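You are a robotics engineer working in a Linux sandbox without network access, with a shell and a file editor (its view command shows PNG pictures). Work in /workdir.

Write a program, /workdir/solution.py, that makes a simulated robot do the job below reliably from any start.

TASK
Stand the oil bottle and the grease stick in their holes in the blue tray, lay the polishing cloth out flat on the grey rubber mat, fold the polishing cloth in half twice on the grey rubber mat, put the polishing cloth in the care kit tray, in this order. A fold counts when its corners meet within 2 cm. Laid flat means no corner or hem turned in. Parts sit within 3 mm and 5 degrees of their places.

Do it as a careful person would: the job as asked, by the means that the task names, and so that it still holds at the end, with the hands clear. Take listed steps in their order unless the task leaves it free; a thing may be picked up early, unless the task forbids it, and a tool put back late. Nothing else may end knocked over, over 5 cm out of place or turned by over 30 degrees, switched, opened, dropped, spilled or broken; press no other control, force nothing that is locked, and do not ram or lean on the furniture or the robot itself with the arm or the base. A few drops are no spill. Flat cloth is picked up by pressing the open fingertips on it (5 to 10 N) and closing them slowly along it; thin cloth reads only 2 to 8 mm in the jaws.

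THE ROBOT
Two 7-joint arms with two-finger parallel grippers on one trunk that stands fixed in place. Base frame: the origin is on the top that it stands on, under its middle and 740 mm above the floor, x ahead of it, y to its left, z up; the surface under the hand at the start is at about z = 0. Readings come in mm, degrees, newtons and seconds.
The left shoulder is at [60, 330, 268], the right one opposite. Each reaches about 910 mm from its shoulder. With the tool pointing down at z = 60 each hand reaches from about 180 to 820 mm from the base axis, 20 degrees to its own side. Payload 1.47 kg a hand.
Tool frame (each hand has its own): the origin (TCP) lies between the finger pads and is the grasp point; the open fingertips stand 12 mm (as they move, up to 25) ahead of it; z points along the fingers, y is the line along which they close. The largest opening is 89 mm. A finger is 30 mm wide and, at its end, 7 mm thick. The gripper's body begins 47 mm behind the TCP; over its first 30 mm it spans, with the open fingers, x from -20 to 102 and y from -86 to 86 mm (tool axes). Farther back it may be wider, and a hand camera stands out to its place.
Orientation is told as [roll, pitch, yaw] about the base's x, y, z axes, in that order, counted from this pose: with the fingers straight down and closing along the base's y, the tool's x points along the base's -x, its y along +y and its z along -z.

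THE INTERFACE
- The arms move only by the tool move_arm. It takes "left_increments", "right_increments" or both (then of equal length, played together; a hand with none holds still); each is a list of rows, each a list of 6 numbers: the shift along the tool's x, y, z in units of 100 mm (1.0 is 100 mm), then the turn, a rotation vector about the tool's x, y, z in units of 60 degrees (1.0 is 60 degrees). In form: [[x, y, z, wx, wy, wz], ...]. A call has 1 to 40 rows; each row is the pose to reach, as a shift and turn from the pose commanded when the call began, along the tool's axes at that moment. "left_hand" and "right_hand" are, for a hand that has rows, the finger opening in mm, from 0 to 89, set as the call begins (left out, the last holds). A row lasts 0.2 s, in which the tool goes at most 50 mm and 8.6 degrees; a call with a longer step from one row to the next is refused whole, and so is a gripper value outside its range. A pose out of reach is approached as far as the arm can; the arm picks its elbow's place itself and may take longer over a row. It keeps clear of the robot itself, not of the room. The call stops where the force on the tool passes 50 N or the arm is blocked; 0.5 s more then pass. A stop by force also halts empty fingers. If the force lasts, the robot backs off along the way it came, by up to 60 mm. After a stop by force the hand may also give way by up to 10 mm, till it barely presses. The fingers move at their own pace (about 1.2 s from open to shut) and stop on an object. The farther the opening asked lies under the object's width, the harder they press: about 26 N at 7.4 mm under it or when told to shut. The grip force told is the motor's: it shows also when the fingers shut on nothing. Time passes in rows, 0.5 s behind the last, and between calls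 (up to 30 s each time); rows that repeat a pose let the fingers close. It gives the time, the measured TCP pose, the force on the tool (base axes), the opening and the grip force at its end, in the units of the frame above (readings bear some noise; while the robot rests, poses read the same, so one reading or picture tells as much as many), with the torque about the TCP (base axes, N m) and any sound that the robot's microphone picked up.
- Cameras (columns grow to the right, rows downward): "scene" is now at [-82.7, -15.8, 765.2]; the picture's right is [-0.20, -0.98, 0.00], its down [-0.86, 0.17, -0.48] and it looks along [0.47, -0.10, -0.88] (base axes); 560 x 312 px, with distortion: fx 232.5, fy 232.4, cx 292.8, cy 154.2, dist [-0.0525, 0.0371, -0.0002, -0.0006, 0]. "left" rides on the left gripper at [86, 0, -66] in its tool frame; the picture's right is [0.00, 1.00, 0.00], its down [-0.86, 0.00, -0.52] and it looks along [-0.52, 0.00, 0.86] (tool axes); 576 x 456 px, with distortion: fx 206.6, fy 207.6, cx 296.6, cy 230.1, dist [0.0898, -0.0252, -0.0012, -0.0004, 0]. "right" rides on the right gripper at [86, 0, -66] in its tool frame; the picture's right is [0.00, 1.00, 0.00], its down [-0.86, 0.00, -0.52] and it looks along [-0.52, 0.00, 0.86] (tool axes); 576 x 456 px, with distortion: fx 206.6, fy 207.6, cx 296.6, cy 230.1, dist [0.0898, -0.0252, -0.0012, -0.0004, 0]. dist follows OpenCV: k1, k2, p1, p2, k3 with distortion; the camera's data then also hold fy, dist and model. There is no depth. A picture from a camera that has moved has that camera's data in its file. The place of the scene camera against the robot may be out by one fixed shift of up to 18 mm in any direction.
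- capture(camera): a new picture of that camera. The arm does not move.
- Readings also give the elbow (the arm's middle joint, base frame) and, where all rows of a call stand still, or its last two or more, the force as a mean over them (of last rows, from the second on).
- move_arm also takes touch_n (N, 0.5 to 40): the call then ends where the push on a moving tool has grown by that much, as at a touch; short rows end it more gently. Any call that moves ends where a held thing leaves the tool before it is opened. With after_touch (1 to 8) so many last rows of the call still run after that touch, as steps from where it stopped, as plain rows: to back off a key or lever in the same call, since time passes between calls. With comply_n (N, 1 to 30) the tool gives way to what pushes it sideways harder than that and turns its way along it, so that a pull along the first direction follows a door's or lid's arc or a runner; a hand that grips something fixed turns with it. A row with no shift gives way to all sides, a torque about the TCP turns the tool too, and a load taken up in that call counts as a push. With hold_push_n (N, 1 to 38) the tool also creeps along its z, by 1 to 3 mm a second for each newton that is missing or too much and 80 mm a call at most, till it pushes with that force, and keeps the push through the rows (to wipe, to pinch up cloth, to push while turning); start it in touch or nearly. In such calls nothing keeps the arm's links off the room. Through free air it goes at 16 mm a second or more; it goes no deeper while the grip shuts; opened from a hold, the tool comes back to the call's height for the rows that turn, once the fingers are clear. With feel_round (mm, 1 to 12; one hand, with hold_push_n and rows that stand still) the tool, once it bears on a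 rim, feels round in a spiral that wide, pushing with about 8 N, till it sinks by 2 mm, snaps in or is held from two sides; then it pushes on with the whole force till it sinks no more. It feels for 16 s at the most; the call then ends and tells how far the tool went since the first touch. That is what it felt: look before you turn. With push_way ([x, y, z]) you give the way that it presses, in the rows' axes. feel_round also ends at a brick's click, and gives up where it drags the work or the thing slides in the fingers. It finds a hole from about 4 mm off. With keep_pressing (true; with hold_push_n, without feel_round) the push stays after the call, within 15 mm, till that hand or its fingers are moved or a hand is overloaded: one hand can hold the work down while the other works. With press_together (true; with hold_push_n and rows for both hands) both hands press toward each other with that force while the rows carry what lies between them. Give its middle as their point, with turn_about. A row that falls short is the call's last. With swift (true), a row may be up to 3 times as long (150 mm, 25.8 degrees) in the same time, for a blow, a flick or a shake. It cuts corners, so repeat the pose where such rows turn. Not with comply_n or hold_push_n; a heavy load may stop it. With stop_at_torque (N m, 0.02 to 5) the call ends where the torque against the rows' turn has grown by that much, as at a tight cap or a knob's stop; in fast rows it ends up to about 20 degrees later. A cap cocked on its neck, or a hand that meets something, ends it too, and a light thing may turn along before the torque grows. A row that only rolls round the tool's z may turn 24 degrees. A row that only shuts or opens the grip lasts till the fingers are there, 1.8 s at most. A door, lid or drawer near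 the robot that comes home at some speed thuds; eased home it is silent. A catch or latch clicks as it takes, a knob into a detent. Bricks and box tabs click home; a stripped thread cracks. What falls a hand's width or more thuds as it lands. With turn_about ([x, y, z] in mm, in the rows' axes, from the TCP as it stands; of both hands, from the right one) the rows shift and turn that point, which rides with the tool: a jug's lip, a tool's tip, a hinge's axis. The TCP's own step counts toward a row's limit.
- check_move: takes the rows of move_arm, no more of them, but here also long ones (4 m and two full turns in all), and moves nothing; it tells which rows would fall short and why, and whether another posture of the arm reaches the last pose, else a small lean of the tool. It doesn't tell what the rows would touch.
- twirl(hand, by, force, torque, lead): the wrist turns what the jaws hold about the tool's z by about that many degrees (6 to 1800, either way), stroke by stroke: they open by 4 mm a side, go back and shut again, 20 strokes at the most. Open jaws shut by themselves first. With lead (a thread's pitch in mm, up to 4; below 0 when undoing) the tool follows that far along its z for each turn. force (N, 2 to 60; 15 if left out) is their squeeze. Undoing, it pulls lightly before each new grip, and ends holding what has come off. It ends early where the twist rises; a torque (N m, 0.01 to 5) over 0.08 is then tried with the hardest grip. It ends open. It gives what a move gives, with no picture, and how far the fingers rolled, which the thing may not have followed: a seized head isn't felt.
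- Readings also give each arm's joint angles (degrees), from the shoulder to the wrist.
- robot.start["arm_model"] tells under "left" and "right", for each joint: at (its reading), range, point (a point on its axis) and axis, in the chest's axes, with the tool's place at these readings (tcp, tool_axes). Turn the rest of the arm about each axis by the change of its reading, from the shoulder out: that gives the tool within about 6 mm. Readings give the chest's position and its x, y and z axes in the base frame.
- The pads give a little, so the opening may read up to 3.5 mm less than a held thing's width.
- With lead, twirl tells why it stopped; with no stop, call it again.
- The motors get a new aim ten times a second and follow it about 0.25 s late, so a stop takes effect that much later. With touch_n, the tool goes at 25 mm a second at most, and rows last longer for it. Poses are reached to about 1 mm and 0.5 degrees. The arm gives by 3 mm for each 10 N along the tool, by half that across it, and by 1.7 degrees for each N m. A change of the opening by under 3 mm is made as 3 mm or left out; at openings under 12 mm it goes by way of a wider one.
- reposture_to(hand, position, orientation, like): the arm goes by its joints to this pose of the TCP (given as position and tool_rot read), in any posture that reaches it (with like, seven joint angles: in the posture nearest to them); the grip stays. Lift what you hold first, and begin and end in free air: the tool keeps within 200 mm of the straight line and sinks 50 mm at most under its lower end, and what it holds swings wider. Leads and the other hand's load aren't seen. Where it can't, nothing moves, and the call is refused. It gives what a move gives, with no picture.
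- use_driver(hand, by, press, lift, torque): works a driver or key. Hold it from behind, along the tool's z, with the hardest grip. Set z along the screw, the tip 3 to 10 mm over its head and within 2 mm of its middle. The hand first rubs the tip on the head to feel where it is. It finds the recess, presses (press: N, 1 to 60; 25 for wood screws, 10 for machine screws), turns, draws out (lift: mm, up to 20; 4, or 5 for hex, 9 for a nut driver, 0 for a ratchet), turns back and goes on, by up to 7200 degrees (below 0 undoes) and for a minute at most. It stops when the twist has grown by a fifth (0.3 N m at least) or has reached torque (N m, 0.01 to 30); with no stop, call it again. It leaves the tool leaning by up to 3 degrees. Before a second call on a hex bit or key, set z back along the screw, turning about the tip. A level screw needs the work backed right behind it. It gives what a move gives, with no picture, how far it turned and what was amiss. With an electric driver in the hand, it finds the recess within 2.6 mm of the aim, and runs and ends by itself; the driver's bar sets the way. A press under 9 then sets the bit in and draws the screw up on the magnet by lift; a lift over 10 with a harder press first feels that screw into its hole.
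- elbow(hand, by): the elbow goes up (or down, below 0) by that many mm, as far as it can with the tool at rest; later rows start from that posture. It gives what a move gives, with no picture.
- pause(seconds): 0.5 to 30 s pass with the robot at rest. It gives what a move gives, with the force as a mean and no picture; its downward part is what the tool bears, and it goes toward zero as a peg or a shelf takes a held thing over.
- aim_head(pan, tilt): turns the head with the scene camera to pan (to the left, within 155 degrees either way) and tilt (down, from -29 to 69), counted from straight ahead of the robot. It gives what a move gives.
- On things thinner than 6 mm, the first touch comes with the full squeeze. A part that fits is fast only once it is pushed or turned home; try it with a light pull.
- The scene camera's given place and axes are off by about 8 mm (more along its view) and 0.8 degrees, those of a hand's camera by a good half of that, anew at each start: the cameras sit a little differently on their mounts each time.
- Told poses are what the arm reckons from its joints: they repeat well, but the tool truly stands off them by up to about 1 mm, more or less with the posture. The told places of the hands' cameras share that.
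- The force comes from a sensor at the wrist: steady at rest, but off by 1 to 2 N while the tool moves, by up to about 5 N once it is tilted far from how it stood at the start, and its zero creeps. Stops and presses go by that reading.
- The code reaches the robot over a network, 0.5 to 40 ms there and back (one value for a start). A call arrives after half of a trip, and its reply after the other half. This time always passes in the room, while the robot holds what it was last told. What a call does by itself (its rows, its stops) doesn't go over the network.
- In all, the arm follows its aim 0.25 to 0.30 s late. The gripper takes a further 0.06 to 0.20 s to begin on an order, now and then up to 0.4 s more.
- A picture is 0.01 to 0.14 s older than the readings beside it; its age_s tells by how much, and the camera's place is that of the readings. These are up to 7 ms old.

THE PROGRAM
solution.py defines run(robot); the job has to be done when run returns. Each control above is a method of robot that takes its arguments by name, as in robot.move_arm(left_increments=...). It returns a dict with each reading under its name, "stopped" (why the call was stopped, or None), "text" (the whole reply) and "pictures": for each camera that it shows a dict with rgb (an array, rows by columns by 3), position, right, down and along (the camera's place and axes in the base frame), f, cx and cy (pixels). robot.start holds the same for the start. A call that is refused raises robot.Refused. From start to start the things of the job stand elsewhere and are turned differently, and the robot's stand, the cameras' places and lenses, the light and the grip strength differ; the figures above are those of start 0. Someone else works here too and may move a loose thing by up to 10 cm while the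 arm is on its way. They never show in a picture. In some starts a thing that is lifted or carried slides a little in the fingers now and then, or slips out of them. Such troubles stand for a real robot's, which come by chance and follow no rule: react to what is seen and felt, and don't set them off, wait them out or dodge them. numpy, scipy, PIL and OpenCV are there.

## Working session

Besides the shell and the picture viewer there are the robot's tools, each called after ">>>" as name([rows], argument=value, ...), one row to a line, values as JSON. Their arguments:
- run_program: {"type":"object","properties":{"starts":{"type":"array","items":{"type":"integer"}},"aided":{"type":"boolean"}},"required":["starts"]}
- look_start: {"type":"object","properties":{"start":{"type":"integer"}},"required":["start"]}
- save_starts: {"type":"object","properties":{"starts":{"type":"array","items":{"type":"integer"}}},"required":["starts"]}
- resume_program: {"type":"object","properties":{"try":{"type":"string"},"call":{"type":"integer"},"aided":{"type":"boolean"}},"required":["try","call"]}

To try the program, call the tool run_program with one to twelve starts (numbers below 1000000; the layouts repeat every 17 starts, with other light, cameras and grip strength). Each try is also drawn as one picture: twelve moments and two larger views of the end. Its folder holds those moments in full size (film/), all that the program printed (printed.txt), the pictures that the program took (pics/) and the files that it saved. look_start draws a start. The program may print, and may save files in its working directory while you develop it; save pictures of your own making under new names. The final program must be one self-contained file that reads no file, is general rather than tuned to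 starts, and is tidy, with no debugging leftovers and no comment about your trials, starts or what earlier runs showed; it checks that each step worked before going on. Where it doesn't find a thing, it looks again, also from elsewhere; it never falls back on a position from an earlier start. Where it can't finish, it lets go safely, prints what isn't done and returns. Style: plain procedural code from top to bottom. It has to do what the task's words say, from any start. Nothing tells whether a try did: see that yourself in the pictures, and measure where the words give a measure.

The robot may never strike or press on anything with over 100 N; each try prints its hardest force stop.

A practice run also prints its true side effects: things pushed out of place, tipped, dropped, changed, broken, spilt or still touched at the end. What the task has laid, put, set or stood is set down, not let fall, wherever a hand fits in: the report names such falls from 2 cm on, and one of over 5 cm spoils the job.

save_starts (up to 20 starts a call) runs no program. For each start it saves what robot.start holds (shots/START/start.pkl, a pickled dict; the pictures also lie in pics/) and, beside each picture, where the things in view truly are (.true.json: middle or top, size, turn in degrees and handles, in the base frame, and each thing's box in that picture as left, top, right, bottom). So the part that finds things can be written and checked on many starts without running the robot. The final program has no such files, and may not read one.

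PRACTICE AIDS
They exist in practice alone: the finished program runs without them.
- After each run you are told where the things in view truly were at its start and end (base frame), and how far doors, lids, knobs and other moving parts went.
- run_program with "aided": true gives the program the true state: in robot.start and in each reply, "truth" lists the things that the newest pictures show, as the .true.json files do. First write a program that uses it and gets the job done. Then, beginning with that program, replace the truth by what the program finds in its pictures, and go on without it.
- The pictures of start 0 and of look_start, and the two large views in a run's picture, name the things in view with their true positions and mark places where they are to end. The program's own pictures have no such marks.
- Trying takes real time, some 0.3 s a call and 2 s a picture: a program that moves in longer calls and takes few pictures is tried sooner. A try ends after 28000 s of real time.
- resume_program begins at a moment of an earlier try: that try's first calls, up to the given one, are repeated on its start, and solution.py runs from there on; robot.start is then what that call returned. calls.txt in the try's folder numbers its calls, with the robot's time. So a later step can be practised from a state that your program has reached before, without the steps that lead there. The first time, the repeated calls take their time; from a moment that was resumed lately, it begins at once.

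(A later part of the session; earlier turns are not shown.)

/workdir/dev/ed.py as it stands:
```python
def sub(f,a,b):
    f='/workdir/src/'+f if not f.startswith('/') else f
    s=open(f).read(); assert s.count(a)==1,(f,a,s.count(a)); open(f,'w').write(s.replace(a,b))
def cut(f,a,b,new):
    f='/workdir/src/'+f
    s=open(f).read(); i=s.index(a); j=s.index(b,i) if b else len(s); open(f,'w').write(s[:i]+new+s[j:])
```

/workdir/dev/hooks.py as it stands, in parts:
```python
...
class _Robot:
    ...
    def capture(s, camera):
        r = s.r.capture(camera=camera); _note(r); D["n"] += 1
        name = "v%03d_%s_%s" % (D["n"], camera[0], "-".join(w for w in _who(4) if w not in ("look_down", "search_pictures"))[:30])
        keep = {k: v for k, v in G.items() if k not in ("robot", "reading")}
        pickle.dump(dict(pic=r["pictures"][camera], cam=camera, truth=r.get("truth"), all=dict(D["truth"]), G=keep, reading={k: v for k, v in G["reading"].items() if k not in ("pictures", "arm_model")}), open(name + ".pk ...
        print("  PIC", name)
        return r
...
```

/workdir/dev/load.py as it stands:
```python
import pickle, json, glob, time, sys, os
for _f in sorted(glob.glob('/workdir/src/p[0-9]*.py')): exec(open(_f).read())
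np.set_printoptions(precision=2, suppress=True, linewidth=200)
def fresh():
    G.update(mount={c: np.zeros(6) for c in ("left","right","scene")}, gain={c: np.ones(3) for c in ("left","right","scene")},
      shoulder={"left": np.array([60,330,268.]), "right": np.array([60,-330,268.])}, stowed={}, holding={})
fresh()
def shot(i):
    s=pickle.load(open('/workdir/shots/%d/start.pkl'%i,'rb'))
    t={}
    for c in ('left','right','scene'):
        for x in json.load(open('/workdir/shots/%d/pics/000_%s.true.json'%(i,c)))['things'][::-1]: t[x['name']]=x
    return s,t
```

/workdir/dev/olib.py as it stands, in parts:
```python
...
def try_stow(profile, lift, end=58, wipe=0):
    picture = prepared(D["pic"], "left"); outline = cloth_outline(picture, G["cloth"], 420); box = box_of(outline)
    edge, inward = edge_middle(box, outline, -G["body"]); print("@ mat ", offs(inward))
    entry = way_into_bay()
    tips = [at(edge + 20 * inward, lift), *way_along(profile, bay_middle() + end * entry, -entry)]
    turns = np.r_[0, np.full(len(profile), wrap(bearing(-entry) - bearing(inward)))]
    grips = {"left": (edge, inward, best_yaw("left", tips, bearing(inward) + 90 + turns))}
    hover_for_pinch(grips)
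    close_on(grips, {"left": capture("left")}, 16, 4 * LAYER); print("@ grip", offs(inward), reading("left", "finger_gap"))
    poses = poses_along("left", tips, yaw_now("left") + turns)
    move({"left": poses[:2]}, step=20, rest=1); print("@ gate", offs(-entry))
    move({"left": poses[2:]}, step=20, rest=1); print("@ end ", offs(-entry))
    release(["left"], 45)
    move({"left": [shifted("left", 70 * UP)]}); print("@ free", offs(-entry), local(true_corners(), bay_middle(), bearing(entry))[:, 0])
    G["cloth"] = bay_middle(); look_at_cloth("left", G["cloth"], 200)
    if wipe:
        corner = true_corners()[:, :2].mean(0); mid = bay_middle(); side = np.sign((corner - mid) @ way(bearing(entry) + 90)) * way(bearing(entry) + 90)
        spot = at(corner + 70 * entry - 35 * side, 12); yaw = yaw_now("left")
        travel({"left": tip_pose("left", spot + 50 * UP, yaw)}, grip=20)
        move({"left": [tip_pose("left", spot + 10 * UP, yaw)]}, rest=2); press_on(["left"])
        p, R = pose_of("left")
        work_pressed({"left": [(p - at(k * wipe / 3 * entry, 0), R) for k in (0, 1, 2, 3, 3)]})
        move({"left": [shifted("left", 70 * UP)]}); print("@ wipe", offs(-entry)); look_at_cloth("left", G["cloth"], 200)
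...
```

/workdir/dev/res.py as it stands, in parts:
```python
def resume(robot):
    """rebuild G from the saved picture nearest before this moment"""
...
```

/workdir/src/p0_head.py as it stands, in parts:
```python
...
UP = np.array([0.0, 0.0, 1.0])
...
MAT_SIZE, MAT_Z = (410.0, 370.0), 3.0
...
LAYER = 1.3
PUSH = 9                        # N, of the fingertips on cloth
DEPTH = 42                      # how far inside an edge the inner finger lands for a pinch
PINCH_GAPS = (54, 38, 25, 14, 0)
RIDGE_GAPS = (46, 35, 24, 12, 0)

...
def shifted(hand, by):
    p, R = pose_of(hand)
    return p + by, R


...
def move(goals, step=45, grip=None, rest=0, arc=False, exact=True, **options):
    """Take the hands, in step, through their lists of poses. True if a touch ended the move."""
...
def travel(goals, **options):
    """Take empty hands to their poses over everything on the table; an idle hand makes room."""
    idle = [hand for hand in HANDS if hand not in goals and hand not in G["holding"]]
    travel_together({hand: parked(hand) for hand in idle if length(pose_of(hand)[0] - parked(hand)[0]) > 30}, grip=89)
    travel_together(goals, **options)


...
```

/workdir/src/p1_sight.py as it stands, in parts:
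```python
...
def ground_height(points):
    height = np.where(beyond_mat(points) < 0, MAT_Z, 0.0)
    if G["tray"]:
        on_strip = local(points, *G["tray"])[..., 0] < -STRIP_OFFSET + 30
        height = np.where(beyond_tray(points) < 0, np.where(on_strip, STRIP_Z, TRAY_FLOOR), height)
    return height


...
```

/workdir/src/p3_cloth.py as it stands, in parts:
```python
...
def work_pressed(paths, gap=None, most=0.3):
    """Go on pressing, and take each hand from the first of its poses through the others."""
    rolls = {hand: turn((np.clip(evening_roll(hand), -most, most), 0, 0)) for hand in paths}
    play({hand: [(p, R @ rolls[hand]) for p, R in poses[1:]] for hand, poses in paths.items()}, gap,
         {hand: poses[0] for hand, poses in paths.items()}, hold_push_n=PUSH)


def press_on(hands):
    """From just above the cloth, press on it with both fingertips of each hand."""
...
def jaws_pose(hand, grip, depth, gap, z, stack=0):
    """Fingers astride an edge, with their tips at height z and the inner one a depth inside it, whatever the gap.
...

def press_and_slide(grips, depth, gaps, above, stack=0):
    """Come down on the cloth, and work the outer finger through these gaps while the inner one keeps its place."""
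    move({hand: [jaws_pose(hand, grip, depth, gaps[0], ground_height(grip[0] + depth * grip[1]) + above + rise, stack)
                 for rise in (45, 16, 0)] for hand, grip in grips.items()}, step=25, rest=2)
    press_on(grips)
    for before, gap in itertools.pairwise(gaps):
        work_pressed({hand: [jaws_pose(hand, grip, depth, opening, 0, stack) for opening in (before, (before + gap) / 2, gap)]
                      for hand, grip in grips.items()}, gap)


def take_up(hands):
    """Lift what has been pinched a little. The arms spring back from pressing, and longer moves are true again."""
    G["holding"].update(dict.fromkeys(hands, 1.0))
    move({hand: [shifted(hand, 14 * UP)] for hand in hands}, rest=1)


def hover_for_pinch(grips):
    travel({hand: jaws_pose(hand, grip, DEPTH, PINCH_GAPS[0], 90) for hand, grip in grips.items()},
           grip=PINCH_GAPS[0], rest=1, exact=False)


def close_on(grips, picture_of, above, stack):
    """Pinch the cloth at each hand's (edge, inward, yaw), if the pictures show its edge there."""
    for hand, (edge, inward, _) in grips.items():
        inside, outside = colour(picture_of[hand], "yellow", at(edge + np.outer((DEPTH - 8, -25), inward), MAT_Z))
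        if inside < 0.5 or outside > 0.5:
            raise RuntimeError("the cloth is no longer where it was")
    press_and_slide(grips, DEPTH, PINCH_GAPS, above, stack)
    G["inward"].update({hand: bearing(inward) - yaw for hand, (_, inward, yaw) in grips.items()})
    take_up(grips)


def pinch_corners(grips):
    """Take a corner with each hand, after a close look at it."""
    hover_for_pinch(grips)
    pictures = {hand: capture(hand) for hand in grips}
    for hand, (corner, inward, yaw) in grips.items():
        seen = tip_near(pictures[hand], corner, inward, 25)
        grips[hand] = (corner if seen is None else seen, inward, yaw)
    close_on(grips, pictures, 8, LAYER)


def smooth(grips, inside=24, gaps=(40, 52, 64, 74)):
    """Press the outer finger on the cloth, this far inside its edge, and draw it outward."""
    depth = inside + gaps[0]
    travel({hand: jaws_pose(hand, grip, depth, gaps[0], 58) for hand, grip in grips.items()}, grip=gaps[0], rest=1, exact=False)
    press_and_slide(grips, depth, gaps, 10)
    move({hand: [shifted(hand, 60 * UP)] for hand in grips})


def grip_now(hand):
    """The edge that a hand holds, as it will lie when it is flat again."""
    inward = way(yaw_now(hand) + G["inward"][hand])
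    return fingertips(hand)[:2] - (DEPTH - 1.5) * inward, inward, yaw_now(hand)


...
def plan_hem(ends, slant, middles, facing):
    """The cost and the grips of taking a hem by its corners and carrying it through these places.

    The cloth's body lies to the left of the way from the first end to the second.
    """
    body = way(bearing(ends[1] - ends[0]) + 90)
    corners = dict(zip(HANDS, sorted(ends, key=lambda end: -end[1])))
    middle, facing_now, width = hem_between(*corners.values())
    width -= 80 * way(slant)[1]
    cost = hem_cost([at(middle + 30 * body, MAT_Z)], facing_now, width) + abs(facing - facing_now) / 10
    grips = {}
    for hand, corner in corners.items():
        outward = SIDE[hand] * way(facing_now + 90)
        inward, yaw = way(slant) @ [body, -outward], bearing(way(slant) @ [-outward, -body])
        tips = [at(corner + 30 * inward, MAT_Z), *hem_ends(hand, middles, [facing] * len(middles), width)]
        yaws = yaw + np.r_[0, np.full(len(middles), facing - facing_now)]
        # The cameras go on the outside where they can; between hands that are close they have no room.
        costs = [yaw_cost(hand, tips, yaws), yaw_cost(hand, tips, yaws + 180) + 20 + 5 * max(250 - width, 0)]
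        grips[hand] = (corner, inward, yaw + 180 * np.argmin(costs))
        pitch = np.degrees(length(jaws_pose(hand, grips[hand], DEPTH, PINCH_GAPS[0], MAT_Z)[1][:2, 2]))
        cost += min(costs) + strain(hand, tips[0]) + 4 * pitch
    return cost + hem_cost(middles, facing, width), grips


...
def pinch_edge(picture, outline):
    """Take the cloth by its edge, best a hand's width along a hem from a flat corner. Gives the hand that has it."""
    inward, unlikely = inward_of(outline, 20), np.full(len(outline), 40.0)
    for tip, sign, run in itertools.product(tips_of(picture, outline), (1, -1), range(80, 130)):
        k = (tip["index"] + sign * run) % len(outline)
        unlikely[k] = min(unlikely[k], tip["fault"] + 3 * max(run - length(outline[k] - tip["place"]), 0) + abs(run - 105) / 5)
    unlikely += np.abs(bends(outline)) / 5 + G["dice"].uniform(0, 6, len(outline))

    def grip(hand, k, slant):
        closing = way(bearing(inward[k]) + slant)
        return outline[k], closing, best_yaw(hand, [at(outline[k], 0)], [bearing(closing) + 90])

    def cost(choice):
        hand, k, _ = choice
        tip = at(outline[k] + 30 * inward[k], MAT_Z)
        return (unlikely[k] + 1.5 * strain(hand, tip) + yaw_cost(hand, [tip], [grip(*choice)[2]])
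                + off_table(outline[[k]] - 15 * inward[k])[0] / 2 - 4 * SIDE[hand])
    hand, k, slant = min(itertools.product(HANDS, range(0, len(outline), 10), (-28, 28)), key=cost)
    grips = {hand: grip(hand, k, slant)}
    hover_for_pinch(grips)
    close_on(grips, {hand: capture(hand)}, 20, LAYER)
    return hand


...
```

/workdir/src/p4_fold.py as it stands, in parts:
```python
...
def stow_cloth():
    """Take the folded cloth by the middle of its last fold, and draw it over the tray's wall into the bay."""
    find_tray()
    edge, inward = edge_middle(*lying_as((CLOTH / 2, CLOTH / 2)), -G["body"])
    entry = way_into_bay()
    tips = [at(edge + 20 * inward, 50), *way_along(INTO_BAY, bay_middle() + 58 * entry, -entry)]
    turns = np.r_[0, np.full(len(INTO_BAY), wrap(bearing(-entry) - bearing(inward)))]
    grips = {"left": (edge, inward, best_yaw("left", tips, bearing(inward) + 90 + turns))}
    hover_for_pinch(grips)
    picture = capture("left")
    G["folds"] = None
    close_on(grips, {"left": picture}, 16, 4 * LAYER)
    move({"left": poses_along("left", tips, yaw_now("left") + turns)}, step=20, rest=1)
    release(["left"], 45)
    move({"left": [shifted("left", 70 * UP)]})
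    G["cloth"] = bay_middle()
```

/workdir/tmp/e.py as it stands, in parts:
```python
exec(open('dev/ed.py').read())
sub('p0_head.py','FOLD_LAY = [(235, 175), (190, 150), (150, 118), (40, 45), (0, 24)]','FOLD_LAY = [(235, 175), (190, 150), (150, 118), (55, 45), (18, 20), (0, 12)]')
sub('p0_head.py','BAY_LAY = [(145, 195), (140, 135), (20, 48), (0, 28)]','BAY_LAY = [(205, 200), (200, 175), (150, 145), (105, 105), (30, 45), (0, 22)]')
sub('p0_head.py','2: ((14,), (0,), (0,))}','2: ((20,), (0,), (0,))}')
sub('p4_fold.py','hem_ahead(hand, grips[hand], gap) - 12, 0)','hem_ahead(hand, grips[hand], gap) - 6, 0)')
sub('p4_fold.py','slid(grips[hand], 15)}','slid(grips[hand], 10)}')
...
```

```bash
cd /workdir; python3 dev/tv2.py 3 155 0.85 runs/080*/v*look_at*.pkl; for s in 0 1 2 3 4 5 6 7 8 9 10 11; do echo "== $s"; grep "^#\|Trouble\|Not done" runs/051_start$s/log.txt | cut -c1-150 | grep -v "^# shaken\|^# relaid" | head -14; done
```

```text
== 0
Trouble: the oil bottle has slid in the fingers
Trouble: the hole for the grease stick was not seen
# FLAT? None t258 C [[68,-195,1],[131,-88,1],[266,-163,1],[211,-272,1]] top 68 open 0.29 pairs 122 124 154 162 201 201
# FLAT? None t391 C [[513,-221,4],[329,-11,4],[491,238,4],[710,-15,4]] top 28 open 0.84 pairs 279 285 297 335 381 460
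# FLAT? (1.00, [337.5 328.8 326.5 327.8], [ 6.6  7.3 11.1 22.5], -11.65) t439 C [[258,9,10],[498,225,16],[734,-1,4],[501,-223,4]] top 17 open 0.99 pai
# FLAT? (1.00, [335.2 331.6 333.5 332.6], [5.2 7.4 9.3 8.3], -10.14) t466 C [[259,9,10],[500,236,13],[735,0,4],[501,-223,4]] top 17 open 0.99 pairs 32
# FOLD1 t506 C [[249,27,11],[484,225,12],[483,246,4],[255,5,13]] top 23 open 0.51 pairs 22 23 307 318 321 332
# FOLD2 t556 C [[376,9,18],[387,20,4],[383,23,5],[380,-6,12]] top 24 open 0.27 pairs 5 17 20 21 28 30
# STOWED t610 C [[786,122,13],[764,235,8],[766,129,5],[790,126,10]] top 48 open 0.26 pairs 6 23 25 106 112 115
== 1
# FLAT? None t168 C [[26,-224,1],[30,-101,3],[213,-136,1],[172,-257,1]] top 66 open 0.29 pairs 123 128 150 186 207 211
Trouble: the right hand fell short of its aim
# FLAT? None t260 C [[364,104,10],[429,117,15],[398,65,4],[292,-69,5]] top 64 open 0.29 pairs 52 62 66 171 187 231
Trouble: the cloth is no longer where it was
# FLAT? None t301 C [[330,167,10],[335,249,1],[329,98,4],[337,142,45]] top 57 open 0.24 pairs 44 61 69 83 116 151
Trouble: the right hand fell short of its aim
# FLAT? None t340 C [[357,90,10],[396,115,16],[306,180,28],[318,242,22]] top 59 open 0.23 pairs 47 63 105 112 149 157
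# FLAT? (0.99, [316.4 322.3 336.7 336.2], [4.8 5.9 9.6 5.4], -9.00) t442 C [[408,-217,17],[656,1,4],[427,248,4],[191,9,4]] top 23 open 0.97 pairs 314 
# FLAT? (0.99, [316.4 322.3 336.7 336.2], [4.8 5.9 9.6 5.4], -9.00) t442 C [[408,-217,17],[656,1,4],[427,248,4],[191,9,4]] top 23 open 0.97 pairs 314 
# FOLD1 t482 C [[293,-132,10],[542,91,6],[546,95,4],[303,-110,4]] top 35 open 0.50 pairs 6 25 312 318 334 340
# FOLD2 t531 C [[367,-118,6],[384,-119,5],[365,-116,4],[377,-92,7]] top 21 open 0.26 pairs 3 17 19 27 28 28
# STOWED t582 C [[704,105,10],[720,112,5],[705,112,7],[700,131,8]] top 22 open 0.25 pairs 8 15 18 20 26 28
== 2
# FLAT? None t166 C [[71,-188,1],[102,-72,1],[257,-110,4],[263,-213,1]] top 70 open 0.30 pairs 103 120 160 194 202 214
# FLAT? None t273 C [[177,-16,4],[425,-184,7],[650,-11,4],[410,226,4]] top 15 open 0.98 pairs 284 300 336 337 410 473
# FLAT? None t280 C [[177,-16,4],[425,-184,7],[650,-11,4],[410,226,4]] top 15 open 0.98 pairs 284 300 336 337 410 473
# FLAT? (1.01, [327.  331.3 339.3 334.1], [ 7.8  6.6  2.6 19.5], -7.05) t325 C [[182,3,4],[409,-237,4],[659,-11,4],[426,223,4]] top 12 open 1.00 pairs
# FLAT? (1.02, [331.2 333.2 337.5 339.7], [5.9 9.5 4.3 9.7], -6.21) t352 C [[182,3,4],[409,-237,4],[659,-11,4],[426,233,4]] top 12 open 1.00 pairs 330
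# FOLD1 t396 C [[225,-69,4],[237,-86,11],[453,173,4],[456,173,4]] top 20 open 0.51 pairs 3 22 332 335 337 339
Trouble: the left hand fell short of its aim
# FLAT? (0.45, [159.7 304.7 185.4 247.9], [12.4  6.8 12.5 30.3], 41.14) t452 C [[319,88,6],[366,94,4],[268,-134,7],[288,-130,8]] top 44 open 0.46 pair
# FLAT? None t562 C [[652,2,4],[410,19,4],[400,-214,14],[413,-207,29]] top 45 open 0.48 pairs 21 227 233 243 318 332
# FLAT? None t677 C [[524,103,4],[622,-1,12],[424,-191,4],[452,-58,5]] top 39 open 0.37 pairs 136 143 176 179 275 311
# FLAT? (0.86, [305.7 304.5 319.4 311.9], [ 9.2 26.5 17.9 14.8], 0.39) t782 C [[207,-51,5],[430,-195,4],[631,11,5],[369,193,4]] top 35 open 0.84 pairs
== 3
# FLAT? None t172 C [[175,-255,1],[129,-136,1],[291,-80,1],[338,-200,1]] top 63 open 0.34 pairs 128 129 171 172 210 219
# FLAT? None t353 C [[172,405,24],[179,119,4],[473,82,4],[475,351,4]] top 30 open 0.83 pairs 269 287 296 308 376 442
# FLAT? None t461 C [[477,384,5],[168,389,15],[127,74,11],[447,65,4]] top 25 open 0.97 pairs 309 318 320 320 428 468
# FLAT? None t462 C [[477,384,5],[168,389,15],[127,74,11],[447,65,4]] top 25 open 0.97 pairs 309 318 320 320 428 468
Trouble: the right hand lost its hold
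# FLAT? None t510 C [[319,-3,4],[285,100,4],[278,325,28],[280,182,6]] top 35 open 0.34 pairs 82 108 145 189 226 331
# FLAT? None t616 C [[426,75,16],[478,386,14],[205,415,1],[216,130,4]] top 39 open 0.76 pairs 217 275 285 315 366 406
# FLAT? None t664 C [[439,59,10],[449,372,12],[188,379,4],[211,106,4]] top 27 open 0.79 pairs 233 261 274 313 357 407
# FLAT? (1.00, [338.2 331.5 334.9 317.6], [ 7.5  9.7  4.8 14.5], -9.22) t770 C [[129,66,16],[137,382,4],[467,393,4],[458,61,18]] top 20 open 0.97 pair
# FLAT? (1.00, [338.3 332.4 334.9 318.2], [ 7.8  8.8  4.  14.2], -9.07) t771 C [[129,66,16],[137,382,4],[467,393,4],[458,61,18]] top 20 open 0.97 pair
== 4
# FLAT? None t166 C [[85,-235,1],[143,-126,1],[287,-209,1],[263,-322,1]] top 66 open 0.32 pairs 116 123 166 198 204 230
# FLAT? (1.02, [337.5 332.9 330.1 333.8], [5.3 4.8 7.7 5.3], -14.95) t265 C [[506,247,4],[732,4,10],[496,-232,4],[265,12,8]] top 10 open 1.00 pairs 33
# FLAT? (1.02, [337.5 332.9 330.1 333.8], [5.3 4.8 7.7 5.3], -14.95) t265 C [[506,247,4],[732,4,10],[496,-232,4],[265,12,8]] top 10 open 1.00 pairs 33
# FOLD1 t306 C [[627,142,6],[626,139,13],[412,-118,4],[407,-110,4]] top 20 open 0.50 pairs 8 9 332 335 335 337
Trouble: the cloth does not lie as it should
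# FLAT? (0.51, [164.  337.3 156.6 354.1], [11.8 11.5  5.7  3.9], -12.68) t314 C [[627,142,6],[626,139,13],[412,-118,4],[407,-110,4]] top 20 open 0.50 
Trouble: the right hand lost its hold
# FLAT? None t363 C [[415,87,4],[432,87,8],[299,81,1],[305,95,1]] top 45 open 0.28 pairs 15 17 110 116 127 133
# FLAT? None t473 C [[414,56,4],[711,10,13],[487,-203,5],[468,-194,4]] top 56 open 0.49 pairs 21 256 269 301 309 317
# FLAT? None t616 C [[499,-240,4],[631,58,13],[558,-126,21],[361,57,20]] top 34 open 0.53 pairs 129 198 269 270 326 328
# FLAT? (1.01, [333.9 331.5 337.8 326.6], [ 6.7  7.1  6.  13.8], -10.82) t720 C [[261,10,8],[485,-233,4],[729,-6,10],[504,227,10]] top 16 open 0.99 pa
# FLAT? (1.01, [333.7 330.2 332.8 324.9], [ 4.1 12.6  6.5 11.2], -10.15) t735 C [[261,10,8],[485,-233,4],[729,-6,10],[508,227,9]] top 13 open 0.99 pai
# FLAT? (1.02, [337.  334.  330.7 333.4], [18.7  4.2 12.6  7.5], -6.48) t786 C [[484,245,6],[251,7,4],[486,-233,10],[712,0,9]] top 14 open 1.00 pairs 
# FLAT? (1.02, [335.7 338.8 337.5 334. ], [11.7  4.7  8.4 10.9], -7.22) t812 C [[484,244,6],[251,6,4],[486,-233,10],[720,5,6]] top 12 open 1.00 pairs 
== 5
Trouble: the grease stick has slid in the fingers
# FLAT? (0.30, [190.8 178.  213.5 136.8], [35.1 19.4 32.3 18.4], 194.64) t181 C [[69,-194,1],[106,-78,1],[282,-141,6],[219,-255,1]] top 61 open 0.30 p
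Trouble: the right hand fell short of its aim
# FLAT? None t278 C [[436,151,5],[419,49,4],[339,6,27],[514,-55,4]] top 69 open 0.22 pairs 94 103 141 176 187 220
# FLAT? (0.94, [339.1 306.5 322.8 332.3], [9.9 4.3 8.2 3. ], -11.01) t408 C [[433,-223,4],[201,17,10],[449,238,9],[641,2,4]] top 33 open 0.93 pairs 30
# FLAT? (0.94, [338.8 306.9 323.2 332.2], [9.8 3.9 8.3 4.1], -10.18) t410 C [[433,-223,4],[201,17,10],[449,238,9],[641,2,4]] top 33 open 0.93 pairs 30
# FLAT? (1.02, [336.5 335.4 338.8 334.8], [ 9.8  7.1 10.6  6.7], -11.05) t456 C [[422,-237,4],[188,1,10],[419,241,6],[646,4,18]] top 18 open 0.99 pair
# FLAT? (1.02, [336.5 335.4 338.8 334.8], [ 9.8  7.1 10.6  6.7], -11.05) t456 C [[422,-237,4],[188,1,10],[419,241,6],[646,4,18]] top 18 open 0.99 pair
# FOLD1 t513 C [[223,-70,4],[228,-73,9],[440,183,14],[442,184,4]] top 15 open 0.51 pairs 8 10 332 333 334 335
Trouble: the left hand fell short of its aim
# FLAT? (0.38, [159.8 242.2 161.  260.3], [21.6 19.1  5.9  6.6], -24.85) t563 C [[383,132,15],[377,124,4],[287,-35,22],[284,-41,4]] top 42 open 0.38 p
# FLAT? (0.90, [283.3 302.2 338.9 335.8], [ 7.  27.2  5.9  7.8], -8.18) t662 C [[424,232,4],[656,-11,10],[409,-186,33],[218,-27,14]] top 33 open 0.89 
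# FLAT? (1.03, [338.  336.3 338.2 334.6], [ 8.3  5.6  5.  11.2], -8.97) t709 C [[415,248,4],[656,15,10],[427,-226,9],[188,6,10]] top 11 open 1.00 pair
# FLAT? (1.03, [338.  336.3 338.2 334.6], [ 8.3  5.6  5.  11.2], -8.97) t709 C [[415,248,4],[656,15,10],[427,-226,9],[188,6,10]] top 11 open 1.00 pair
== 6
Trouble: the oil bottle has slid in the fingers
# FLAT? None t191 C [[120,-215,1],[166,-111,1],[317,-199,1],[258,-293,1]] top 68 open 0.30 pairs 111 114 159 175 198 204
# FLAT? (0.99, [313.6 333.1 305.1 330.6], [ 4.5  8.7 13.2  6.6], 3.83) t296 C [[527,-226,9],[722,20,4],[509,236,4],[294,-20,4]] top 27 open 0.96 pairs
# FLAT? (0.99, [317.  336.1 306.3 329.7], [ 5.1  7.6 14.5  6.1], 7.22) t311 C [[532,-226,8],[725,22,4],[509,235,4],[294,-19,4]] top 23 open 0.97 pairs
# FLAT? (1.03, [338.5 335.2 333.8 336.6], [18.3  6.1  8.   6.5], -11.86) t359 C [[508,-220,6],[734,20,4],[496,254,4],[269,10,4]] top 11 open 1.00 pair
# FLAT? (1.03, [340.9 333.3 332.8 340.1], [11.   6.1 13.9  9. ], -12.44) t373 C [[508,-220,6],[734,20,4],[496,254,4],[264,10,4]] top 11 open 1.00 pair
# FLAT? None t426 C [[489,-210,9],[710,6,4],[520,258,4],[267,36,4]] top 16 open 0.98 pairs 309 316 331 337 444 469
# FLAT? None t428 C [[489,-210,9],[710,6,4],[520,258,4],[267,36,4]] top 16 open 0.98 pairs 309 316 331 337 444 469
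# FLAT? (1.02, [332.3 326.8 330.2 338. ], [23.5  9.1 16.6  7.5], -8.19) t478 C [[514,-224,7],[726,12,4],[492,250,5],[280,0,4]] top 15 open 1.00 pairs 
# FLAT? (1.02, [337.1 328.5 336.9 339.6], [11.6  7.2  8.2 10.6], -8.32) t517 C [[514,-224,7],[737,16,5],[493,250,4],[268,0,4]] top 10 open 1.00 pairs 
# FOLD1 t557 C [[318,-55,4],[543,179,4],[536,187,9],[318,-61,4]] top 20 open 0.51 pairs 6 12 325 326 329 330
# FOLD2 t604 C [[382,99,8],[361,42,7],[376,95,7],[365,87,4]] top 39 open 0.28 pairs 7 14 21 45 55 61
# STOWED t652 C [[754,117,8],[837,178,5],[767,113,6],[771,109,5]] top 38 open 0.26 pairs 6 14 19 95 96 103
== 7
Trouble: the oil bottle has slid in the fingers
# FLAT? None t195 C [[94,-222,1],[164,-114,1],[308,-204,1],[315,-289,1]] top 71 open 0.29 pairs 85 129 170 215 231 231
# FLAT? None t365 C [[710,-21,6],[470,125,32],[624,-30,4],[495,-153,4]] top 37 open 0.40 pairs 86 178 220 252 281 282
# FLAT? (0.98, [311.4 318.  324.8 318.9], [14.2 15.7 22.5  3.9], -4.41) t468 C [[511,233,10],[281,8,4],[486,-206,35],[717,-26,9]] top 35 open 0.95 pai
# FLAT? (1.00, [317.1 330.1 336.  332.1], [18.2  7.  11.8  3.5], 0.66) t516 C [[509,232,8],[268,6,4],[477,-205,30],[721,-25,8]] top 30 open 0.97 pairs
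# FLAT? (1.03, [335.4 316.9 339.3 335.5], [ 4.3 25.4  6.7  6.2], -0.85) t562 C [[239,-23,5],[476,-235,4],[708,-30,16],[479,209,11]] top 16 open 1.00 p
# FLAT? (1.02, [332.9 324.7 335.9 334.6], [ 3.9 24.6  8.5  4.8], -1.29) t579 C [[239,-23,6],[477,-239,4],[708,-30,16],[479,209,11]] top 16 open 1.00 p
# FLAT? (1.03, [333.9 333.4 333.2 336.2], [ 8.7  5.5 22.   7.9], -10.13) t624 C [[470,-254,6],[698,-14,4],[479,216,17],[241,-13,9]] top 17 open 1.00 p
# FLAT? (1.03, [333.6 333.1 339.1 336.1], [ 9.5  6.9 17.   7.8], -9.17) t643 C [[470,-254,6],[704,-16,4],[479,216,17],[241,-13,9]] top 17 open 1.00 pa
# FLAT? (1.03, [328.9 326.5 340.9 336.5], [ 9.2 12.8 16.6  7.4], -13.72) t691 C [[475,-237,5],[705,-5,4],[474,222,17],[242,-14,9]] top 17 open 1.00 pa
# FLAT? (1.02, [330.4 332.5 339.1 336.1], [ 8.8  4.8 14.5  6.9], -12.38) t720 C [[476,-247,6],[707,-7,4],[474,222,17],[242,-14,9]] top 17 open 1.00 pa
# FLAT? (1.02, [332.2 334.3 339.4 336.2], [ 9.1  7.9 15.6  7.6], -14.43) t767 C [[473,-245,11],[705,-7,4],[475,221,17],[242,-13,9]] top 17 open 1.00 p
# FLAT? (1.01, [331.6 333.2 336.9 336. ], [ 9.9  7.6 14.2  6.9], -12.48) t786 C [[473,-245,11],[707,-7,4],[475,221,17],[242,-13,9]] top 17 open 1.00 p
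== 8
# FLAT? None t165 C [[122,-221,1],[141,-112,1],[316,-171,1],[338,-253,1]] top 56 open 0.29 pairs 85 111 185 200 218 242
# FLAT? (0.85, [307.9 316.2 301.5 333.8], [11.2  9.9 27.   7.5], -26.11) t274 C [[717,7,5],[497,-195,4],[281,-8,4],[516,221,14]] top 34 open 0.84 pair
# FLAT? (1.03, [337.  339.6 334.7 336.4], [ 8.3 10.  11.2  3.3], -6.03) t320 C [[479,218,6],[699,-20,16],[476,-258,7],[243,-20,10]] top 16 open 1.00 p
# FLAT? (1.03, [337.  339.6 334.7 336.4], [ 8.3 10.  11.2  3.3], -6.03) t320 C [[479,218,6],[699,-20,16],[476,-258,7],[243,-20,10]] top 16 open 1.00 p
# FOLD1 t368 C [[550,184,4],[312,-52,4],[308,-37,6],[555,181,12]] top 21 open 0.51 pairs 10 16 328 329 335 337
# FOLD2 t416 C [[392,-14,4],[405,-17,6],[393,6,4],[411,27,10]] top 37 open 0.27 pairs 13 20 26 28 45 46
Trouble: the cloth does not lie as it should
# FLAT? None t432 C [[392,-14,4],[405,-17,6],[393,6,4],[411,27,10]] top 37 open 0.27 pairs 13 20 26 28 45 46
Trouble: the arm was stopped: stopped in row 3 (right hand): the force on the tool passed its limit at 50 N (the readings are from after the stop) (ha
# FLAT? None t510 C [[256,-41,4],[254,12,4],[260,53,1],[226,-150,7]] top 60 open 0.21 pairs 42 53 94 113 164 206
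Trouble: the arm was stopped: stopped in row 5 (right hand): the force on the tool passed its limit at 55 N (the readings are from after the stop) (ha
Trouble: the arm was stopped: stopped in row 2 (right hand): the force on the tool passed its limit at 50 N (the readings are from after the stop); th
# FLAT? None t557 C [[271,136,15],[287,126,14],[332,116,7],[299,128,12]] top 61 open 0.19 pairs 12 19 29 35 47 65
Trouble: the right hand fell short of its aim
== 9
# FLAT? None t168 C [[154,-186,1],[157,-67,1],[311,-87,4],[229,-199,4]] top 70 open 0.29 pairs 76 119 139 150 155 186
Trouble: the cloth is no longer where it was
# FLAT? None t184 C [[154,-186,1],[157,-67,1],[311,-87,4],[229,-199,4]] top 70 open 0.29 pairs 76 119 139 150 155 186
# FLAT? (0.92, [293.7 324.9 317.2 332.3], [ 4.9 18.7 24.4  3.2], -4.25) t288 C [[504,-224,11],[710,-7,4],[516,244,4],[291,-3,6]] top 28 open 0.91 pair
# FLAT? (0.92, [292.6 314.3 332.1 332.8], [ 4.9 17.5 28.   3.4], -6.96) t323 C [[499,-226,16],[708,-6,4],[516,244,4],[291,-3,6]] top 26 open 0.91 pair
# FLAT? (1.02, [340.  335.9 336.9 335.3], [12.6  2.2  6.1  6.9], -2.93) t371 C [[504,-229,10],[726,20,4],[479,250,4],[259,3,4]] top 16 open 0.99 pairs
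# FLAT? (1.02, [340.6 334.8 336.6 334.7], [8.2 1.9 9.3 8.7], -2.94) t386 C [[504,-229,10],[726,20,4],[479,250,4],[258,2,4]] top 16 open 0.99 pairs 332
# FOLD1 t426 C [[308,-37,4],[547,189,8],[534,204,4],[303,-31,4]] top 20 open 0.49 pairs 8 20 329 329 330 330
# FOLD2 t475 C [[373,40,7],[366,6,4],[375,51,8],[372,33,4]] top 31 open 0.27 pairs 8 11 19 28 35 46
# STOWED t530 C [[759,133,5],[747,292,5],[684,296,36],[768,114,5]] top 68 open 0.32 pairs 21 70 159 179 182 203
== 10
# FLAT? None t167 C [[133,-238,1],[137,-117,1],[326,-133,3],[357,-206,1]] top 56 open 0.31 pairs 79 121 190 220 226 237
# FLAT? (0.99, [315.7 330.5 333.5 336.2], [8.5 7.5 4.2 5.4], -10.13) t271 C [[492,-235,4],[730,-5,14],[504,238,10],[277,-6,4]] top 14 open 0.98 pairs 
# FLAT? (0.99, [315.7 330.5 333.5 336.2], [8.5 7.5 4.2 5.4], -10.13) t271 C [[492,-235,4],[730,-5,14],[504,238,10],[277,-6,4]] top 14 open 0.98 pairs 
# FOLD1 t314 C [[285,35,9],[258,28,4],[509,254,4],[506,220,5]] top 24 open 0.53 pairs 28 34 288 313 314 338
# FOLD2 t361 C [[427,115,8],[385,127,6],[388,123,4],[381,20,14]] top 32 open 0.32 pairs 5 40 44 104 106 107
Trouble: the cloth does not lie as it should
# FLAT? (0.32, [215.3 159.3 191.8 166. ], [ 5.   6.4 12.3  5.9], -24.46) t374 C [[427,115,8],[385,127,6],[388,123,4],[381,20,14]] top 32 open 0.32 pai
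Trouble: the right hand fell short of its aim
# FLAT? None t416 C [[401,245,17],[421,256,1],[389,263,1],[473,254,18]] top 40 open 0.26 pairs 27 28 33 55 73 86
Trouble: the left hand lost its hold
# FLAT? None t502 C [[402,-131,4],[417,-124,6],[369,-136,4],[338,-12,31]] top 59 open 0.22 pairs 17 33 50 131 138 139
# FLAT? None t637 C [[727,48,15],[416,72,6],[410,-169,6],[475,-89,17]] top 34 open 0.57 pairs 104 172 241 287 312 384
# FLAT? None t781 C [[549,-211,1],[743,-6,6],[513,117,5],[340,39,21]] top 44 open 0.74 pairs 190 261 282 326 330 406
== 11
# FLAT? None t166 C [[162,-225,1],[171,-105,2],[330,-138,4],[355,-232,1]] top 62 open 0.28 pairs 97 120 162 189 193 224
# FLAT? (1.00, [336.  329.7 331.4 324.9], [ 5.2  8.7 11.9  6. ], 8.71) t271 C [[514,-248,8],[726,4,4],[479,228,7],[267,-24,4]] top 15 open 0.98 pairs 
# FLAT? (1.00, [333.9 331.6 330.  327.6], [6.3 6.4 5.2 3.9], 7.67) t291 C [[514,-248,8],[726,3,4],[480,228,8],[267,-24,4]] top 16 open 0.98 pairs 329 
# FLAT? (1.03, [316.6 336.9 335.4 340.2], [21.1  4.2  4.6  5.1], -12.55) t338 C [[491,-241,7],[726,0,4],[488,239,5],[275,-2,4]] top 18 open 0.99 pairs
# FLAT? (1.03, [336.6 336.7 336.9 336.7], [ 8.5  8.2 10.1  4.5], -11.77) t362 C [[491,-241,7],[726,0,4],[488,239,5],[255,0,4]] top 10 open 1.00 pairs 
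# FOLD1 t404 C [[321,-59,4],[542,121,4],[530,167,12],[343,-80,6]] top 34 open 0.48 pairs 30 48 283 285 308 310
Trouble: the cloth does not lie as it should
# FLAT? (0.48, [165.6 306.6 166.7 309.3], [24.4  5.6 22.1 11.7], -20.76) t413 C [[321,-59,4],[542,121,4],[530,167,12],[343,-80,6]] top 33 open 0.48 pa
# FLAT? (0.85, [290.1 277.6 335.  311.3], [ 9.  34.7  4.7 15.2], -13.33) t528 C [[295,-40,4],[546,-179,6],[710,-10,12],[467,213,4]] top 36 open 0.84 p
# FLAT? (1.01, [336.8 333.  317.5 333.3], [13.8  5.  20.4  6.5], -10.06) t580 C [[490,239,4],[269,-1,15],[503,-233,7],[703,7,4]] top 15 open 1.00 pair
# FLAT? (1.01, [338.7 331.5 318.1 336.7], [ 9.6  4.3 25.1  8.7], -10.37) t616 C [[491,239,4],[260,-2,10],[503,-233,7],[705,7,4]] top 11 open 1.00 pair
# FLAT? (1.02, [333.8 330.8 337.2 330.5], [ 5.9 16.2  5.3  8.1], -11.13) t667 C [[734,5,4],[499,238,10],[257,9,6],[500,-221,4]] top 17 open 1.00 pairs
# FLAT? (1.03, [340.1 336.2 337.4 331.3], [ 6.4 12.9  5.9  8.1], -10.99) t691 C [[734,5,4],[499,238,10],[258,6,6],[496,-231,4]] top 12 open 1.00 pairs
# FLAT? (1.03, [338.2 335.8 336.5 331.3], [ 6.  12.   5.3  8.6], -10.58) t738 C [[733,2,4],[498,234,10],[256,6,9],[496,-231,4]] top 13 open 1.00 pairs
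```

View /workdir/tmp/a.png

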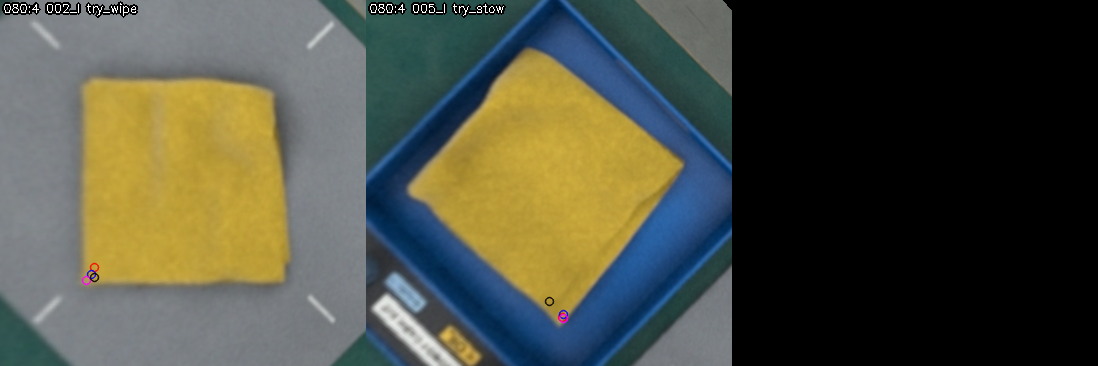

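```bash
cd /workdir && python3 - <<'E'
exec(open('dev/ed.py').read())
cut('p3_cloth.py','def press_and_slide(','def take_up(','''def press_and_slide(grips, stances, above, stack=0):
    """Come down on the cloth, and work the fingers through stances: each the inner one's depth, and the gap."""
    move({hand: [jaws_pose(hand, grip, *stances[0], ground_height(grip[0] + stances[0][0] * grip[1]) + above + rise, stack)
                 for rise in (45, 16, 0)] for hand, grip in grips.items()}, step=25, rest=2)
    press_on(grips)
    for before, after in itertools.pairwise(np.array(stances, float)):
        work_pressed({hand: [jaws_pose(hand, grip, *stance, 0, stack) for stance in (before, (before + after) / 2, after)]
                      for hand, grip in grips.items()}, after[1])


''')
sub('p3_cloth.py','''jaws_pose(hand, grip, DEPTH, PINCH_GAPS[0], 90) for hand, grip in grips.items()},
           grip=PINCH_GAPS[0], rest=1, exact=False)''','''jaws_pose(hand, grip, *PINCH[0], 90) for hand, grip in grips.items()}, grip=PINCH[0][1], rest=1, exact=False)''')
sub('p3_cloth.py','def close_on(grips, picture_of, above, stack):','def close_on(grips, picture_of, above, stack=LAYER, stances=PINCH):')
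sub('p3_cloth.py','np.outer((DEPTH - 8, -25), inward)','np.outer((34, -25), inward)')
sub('p3_cloth.py','press_and_slide(grips, DEPTH, PINCH_GAPS, above, stack)','press_and_slide(grips, stances, above, stack)')
sub('p3_cloth.py','close_on(grips, pictures, 8, LAYER)','close_on(grips, pictures, 8)')
sub('p3_cloth.py','capture(hand)}, 20, LAYER)','capture(hand)}, 20)')
cut('p3_cloth.py','def smooth(','def grip_now(','''def smooth(grips):
    """Press the outer finger on the cloth just inside its edge, and draw it outward."""
    travel({hand: jaws_pose(hand, grip, *SMOOTH[0], 58) for hand, grip in grips.items()}, grip=SMOOTH[0][1], rest=1, exact=False)
    press_and_slide(grips, SMOOTH, 10)
    move({hand: [shifted(hand, 60 * UP)] for hand in grips})


''')
sub('p3_cloth.py','(DEPTH - 1.5) * inward','(PINCH[-1][0] - 1.5) * inward')
sub('p3_cloth.py','jaws_pose(hand, grips[hand], DEPTH, PINCH_GAPS[0], MAT_Z)','jaws_pose(hand, grips[hand], *PINCH[0], MAT_Z)')
cut('p0_head.py','DEPTH = 42 ','RIDGE_GAPS =','''
# Stances of the fingers at an edge of the cloth: how far inside it the inner one stands, and their gap.
# On the folded cloth it first draws the top layer back, as the bottom layer will lag when it is dragged.
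PINCH = [(42, gap) for gap in (54, 38, 25, 14, 0)]
PINCH_FOLDED = [(36, 54), (44, 54), (44, 38), (44, 25), (44, 14), (44, 0)]
SMOOTH = [(64, gap) for gap in (40, 52, 64, 74)]
''')
sub('p4_fold.py','{"left": picture}, 16, 4 * LAYER)','{"left": picture}, 16, 4 * LAYER, PINCH_FOLDED)')
sub('/workdir/dev/olib.py','16, 4 * LAYER)','16, 4 * LAYER, PINCH_FOLDED)')
E
cat > dev/o1.py <<'E'
FOLDERS = ["076_start4"]
def run(robot):
    resume(robot); try_stow([(215, 56), (150, 56), (70, 46), (20, 32), (0, 22)], 40)
E
dev/build.sh olib.py o1.py
```

```text
1811 solution.py
```

>>> resume_program(try="076_start4", call=192, aided=true)

```text
start 4: the program ran to its end; ended at 372 s after 16 calls; force stops 0; side effects: none; picture: runs/081_start4/film.png
truly, at the start (base frame, mm): rail oil bottle middle [424.0, -268.0, 47.0], turned 171.0 degrees; grease stick middle [254.0, -351.0, 32.0], turned 160.0 degrees; polishing cloth middle [185.0, -189.0, 21.0], its own corners [[85.0, -235.0, 1.0], [143.0, -126.0, 1.0], [287.0, -209.0, 1.0], [263.0, -322.0, 1.0]], 32% lying open; grey rubber mat top [491.0, 4.0, 3.0], turned 45.0 degrees; care kit tray top [767.0, 223.0, 4.0], turned 45.0 degrees
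truly, at the end (base frame, mm): rail oil bottle middle [616.0, 278.0, 53.0], turned -119.0 degrees; grease stick middle [712.0, 374.0, 38.0], turned -105.0 degrees; polishing cloth middle [771.0, 229.0, 8.0], its own corners [[660.0, 222.0, 5.0], [658.0, 221.0, 9.0], [655.0, 221.0, 11.0], [664.0, 220.0, 14.0]], 26% lying open; grey rubber mat top [491.0, 4.0, 3.0], turned 45.0 degrees; care kit tray top [767.0, 223.0, 4.0], turned 45.0 degrees; care kit tray middle [746.0, 244.0, 15.0], turned 45.0 degrees
@ resumed /workdir/runs/076_start4/v005_l_look_at_cloth-find_cloth-lying.pkl
@ mat  (  0   0 z 4) (  5  -3 z 8) ( 11  -7 z10) ( -4  -3 z14) top 36 pairs 16
@ grip (  0   0 z 4) (  6  -3 z 8) ( 12  -7 z10) ( -1  -2 z14) top 36 pairs 15 4.8
@ gate (  0   0 z 4) (  4  -2 z 8) (  6  -4 z10) ( -6   2 z13) top 74 pairs 14
@ end  (  0   0 z 5) (  2  -1 z 9) (  4  -3 z11) ( -1   4 z14) top 49 pairs 10
@ free (  0   0 z 5) (  2  -1 z 9) (  4  -3 z11) ( -1   4 z14) top 18 pairs 10 [-77.9 -80.  -82.2 -76.5]
END C [[660,222,5],[658,221,9],[655,221,11],[664,220,14]] top 18 open 0.26 r [616 278  53] t0 g [712 374  38] t0 real 105
```

```bash
cd /workdir && for s in 1 5 10 8; do echo "== $s"; grep -B4 -A1 "^!!.*fell short\|^!!.*was stopped" runs/051_start$s/log.txt | grep -v "^!!\|^--" | cut -c1-330 | head -16; done
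```

```text
== 1
>> pinch ({right: ([430.7  54.2], [-0.8 -0.5], -57.36)}, 1) -> None (cpu 0.1, real 545)
  234.6 move_arm<carry_hem | l [192.9  83.9 347.9] [  1   0 162] F[2 4 1] g2.3/28 | r [304.6 -36.9 342.5] [  0   0 -57] F[-3 -4 -2] g2.1/8  C [[304,-37,347],[185,87,342],[185,-19,65],[297,-126,34]] top 347 open 0.16
  237.4 move_arm<carry_hem | l [400.2  78.5 366.2] [  0   0 119] F[ 3 -1  0] g2.3/28 | r [399.2 -82.1 365.5] [   0    0 -100] F[-4  1  0] g2.1/8  C [[400,-82,370],[397,85,361],[380,90,69],[364,-177,57]] top 370 open 0.15
  238.9 move_arm<stretch | l [402.6  70.8 367.7] [  0  -3 134] F[ 24 -26   2] g2.3/28 | r [385.7 -63.5 364.4] [   4   -1 -128] F[-24  26  -2] g2.1/7  C [[386,-63,369],[397,77,362],[369,106,75],[312,-127,55]] top 369 open 0.14
Trouble: the right hand fell short of its aim
  PIC v040_r_pinch-pinch_tip-shake_out-flat
>> tip_near (<>, [268.6 151. ], [0.9 0.5], 25) -> [263.3 154.5] (cpu 0.0, real 879)
  330.4 move_arm<pinch | r [302.1  97.  179.2] [   0    0 -111] F[0 0 0] g53.5/0  C [[357,91,10],[396,115,16],[306,180,24],[314,230,34]] top 61 open 0.21
     TEXT ['right hand out of reach, approached as far as the arm can: row 1 (row 1: the arm would meet the other arm; short by 18.0 mm and 7.0 degrees)'] [0.8, -6.0, 14.9, 157.1, 3.5, 29.2, -33.1] [33.6, 7.9, 27.8, 116.7, -4.1, 56.5, -5.8]
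Trouble: the right hand fell short of its aim
== 5
>> pinch ({left: ([ 477.4 -169.1], [-1.   0.1], 444.19)}, 1) -> None (cpu 0.1, real 500)
  251.9 move_arm<carry_hem | l [ 340.6 -108.   342. ] [ 1 -1 85] F[ 4 -3 -2] g2.1/22 | r [ 242.8 -239.7  349.2] [  -2   -9 -136] F[-5  3  2] g2.9/6  C [[340,-109,331],[378,-38,30],[320,-50,107],[229,-253,325]] top 342 open 0.11
  254.7 move_arm<carry_hem | l [401.5  82.7 363.5] [  0   0 122] F[ 4 -3 -1] g2.1/23 | r [402.5 -84.9 361.4] [  0   0 -99] F[-5  3  1] g2.9/6  C [[402,81,353],[375,155,49],[387,26,46],[401,-100,334]] top 355 open 0.12
  256.2 move_arm<stretch | l [404.8  75.2 367.5] [  0  -3 135] F[ 29 -26   2] g2.1/23 | r [386.8 -67.  361.1] [   4    0 -127] F[-29  26  -2] g2.9/6  C [[406,75,357],[353,155,58],[407,30,41],[380,-81,334]] top 357 open 0.11
Trouble: the right hand fell short of its aim
  541.9 move_arm<carry_hem | l [358.9  55.2 342. ] [  0   0 -16] F[ 0 -1  0] g2.9/23 | r [452.6 -21.1 338.5] [  1   0 114] F[0 0 0] g3.2/23  C [[333,75,13],[323,57,18],[351,57,346],[361,56,317]] top 347 open 0.07
  545.1 move_arm<carry_hem | l [440.6 187.  347.8] [ 0  0 -7] F[0 0 0] g2.9/23 | r [542.  124.3 349. ] [ -8  -1 124] F[0 0 0] g3.2/23  C [[415,184,18],[409,165,24],[433,188,352],[442,188,322]] top 352 open 0.07
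  548.8 move_arm<carry_hem | l [290.  -72.1 162.3] [ 0  0 -7] F[0 0 0] g2.9/23 | r [ 384.3 -149.9  156.4] [  0   0 124] F[0 0 0] g3.2/24  C [[388,139,16],[382,131,4],[282,-71,166],[292,-71,137]] top 167 open 0.37
     TEXT ['left hand out of reach, approached as far as the arm can: row 15 (row 15: the arm would meet the other arm; short by 21.0 mm and 0.0 degrees)'] [-16.6, 61.0, 98.1, 119.3, -61.0, 82.7, -83.8] [-6.8, -16.4, 35.0, 143.4, 12.3, 50.7, 75.4]
Trouble: the left hand fell short of its aim
== 10
  PIC v047_r_pinch-pinch_tip-shake_out-flat
>> tip_near (<>, [334.2 163.2], [0.9 0.5], 25) -> [333.3 167.5] (cpu 0.0, real 1095)
  405.9 move_arm<pinch | r [339.1 105.7 184.8] [   0    0 -124] F[ 0 -1  0] g54.0/0  C [[403,244,18],[421,256,1],[391,262,1],[458,240,42]] top 69 open 0.23
     TEXT ['right hand out of reach, approached as far as the arm can: row 1 (row 1: the arm would meet the other arm; short by 16.0 mm and 8.0 degrees)'] [32.6, 6.6, -20.3, 142.7, 4.5, 31.4, -33.6] [88.7, 13.5, -33.9, 110.2, 9.1, 58.9, -4.7]
Trouble: the right hand fell short of its aim
== 8
  493.1 move_arm<carry_hem | l [251.1 -20.4  50.2] [  0   0 173] F[ 1  5 -1] g3.6/28 | r [ 251.4 -126.6   55.9] [  0   0 -30] F[-1 -5  1] g2.8/12  C [[256,-41,4],[255,12,4],[251,37,2],[253,-128,39]] top 73 open 0.17
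>> trail_out (97.67) -> ([251.4 -76.1], [1. 0.]) (cpu 1.2, real 1516)
  495.0 move_arm<release | l [250.  -14.5  45.2] [ -1  -1 173] F[ 2 13 -6] g47.6/0  C [[256,-41,4],[254,12,4],[261,53,1],[252,-130,40]] top 57 open 0.20
  496.1 move_arm<travel | l [249.8  -2.3  70.2] [ -5  -3 175] F[ 1 -1 -3] g49.2/0 stopped in row 3 (right hand): the force on the tool passed its limit at 50 N (the reading 
Trouble: the arm was stopped: stopped in row 3 (right hand): the force on the tool passed its limit at 50 N (the readings are from after the stop) (hand on the other arm); the commanded pose is now the measured one
  540.0 move_arm<travel | r [330.8 135.1 112.9] [   0    0 -147] F[0 0 0] g53.6/0  
  PIC v055_r_pinch-pinch_tip-shake_out-flat
>> tip_near (<>, [338.6 122. ], [-0.5  0.8], 25) -> [329.4 117.7] (cpu 0.0, real 1674)
  541.8 move_arm<pinch | r [326.7 141.3  66.2] [  -5    6 -146] F[0 0 0] g53.6/0 stopped in row 5 (right hand): the force on the tool passed its limit at 55 N (the reading C [[274,144,24],[290,131,16],[330,116,8],[297,135,25]] top 52 open 0.16
Trouble: the arm was stopped: stopped in row 5 (right hand): the force on the tool passed its limit at 55 N (the readings are from after the stop) (hand on the other arm); the commanded pose is now the measured one
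While letting go: the arm was stopped: stopped in row 3 (right hand): the force on the tool passed its limit at 50 N (the readings are from after the stop) (hand on the other arm); the commanded pose is now the measured one
  546.0 move_arm<let_go | r [327.7 148.2  86.4] [  -5    8 -146] F[ 0 -1  0] g53.6/0  C [[271,136,15],[287,126,14],[332,116,7],[299,128,12]] top 61 open 0.19
  547.0 move_arm<let_go | r [326.8 148.3 150. ] [  -5    8 -145] F[0 0 0] g53.6/0  C [[271,136,15],[287,126,14],[332,116,7],[299,128,12]] top 61 open 0.19
  548.2 move_arm<travel | l [266.9 259.2 140.1] [  4 -12 133] F[0 0 0] g50.0/0 stopped in row 2 (right hand): the force on the tool passed its limit at 50 N (the reading 
Trouble: the arm was stopped: stopped in row 2 (right hand): the force on the tool passed its limit at 50 N (the readings are from after the stop); the commanded pose is now the measured one
     TEXT ['right hand out of reach, approached as far as the arm can: row 9 (row 9: the arm would meet the other arm; short by 9.0 mm and 3.0 degrees)'] [2.5, 5.7, 9.8, 143.2, -1.5, 31.6, -29.0] [21.2, 35.1, 35.1, 85.0, -21.0, 66.3, 48.4]
```

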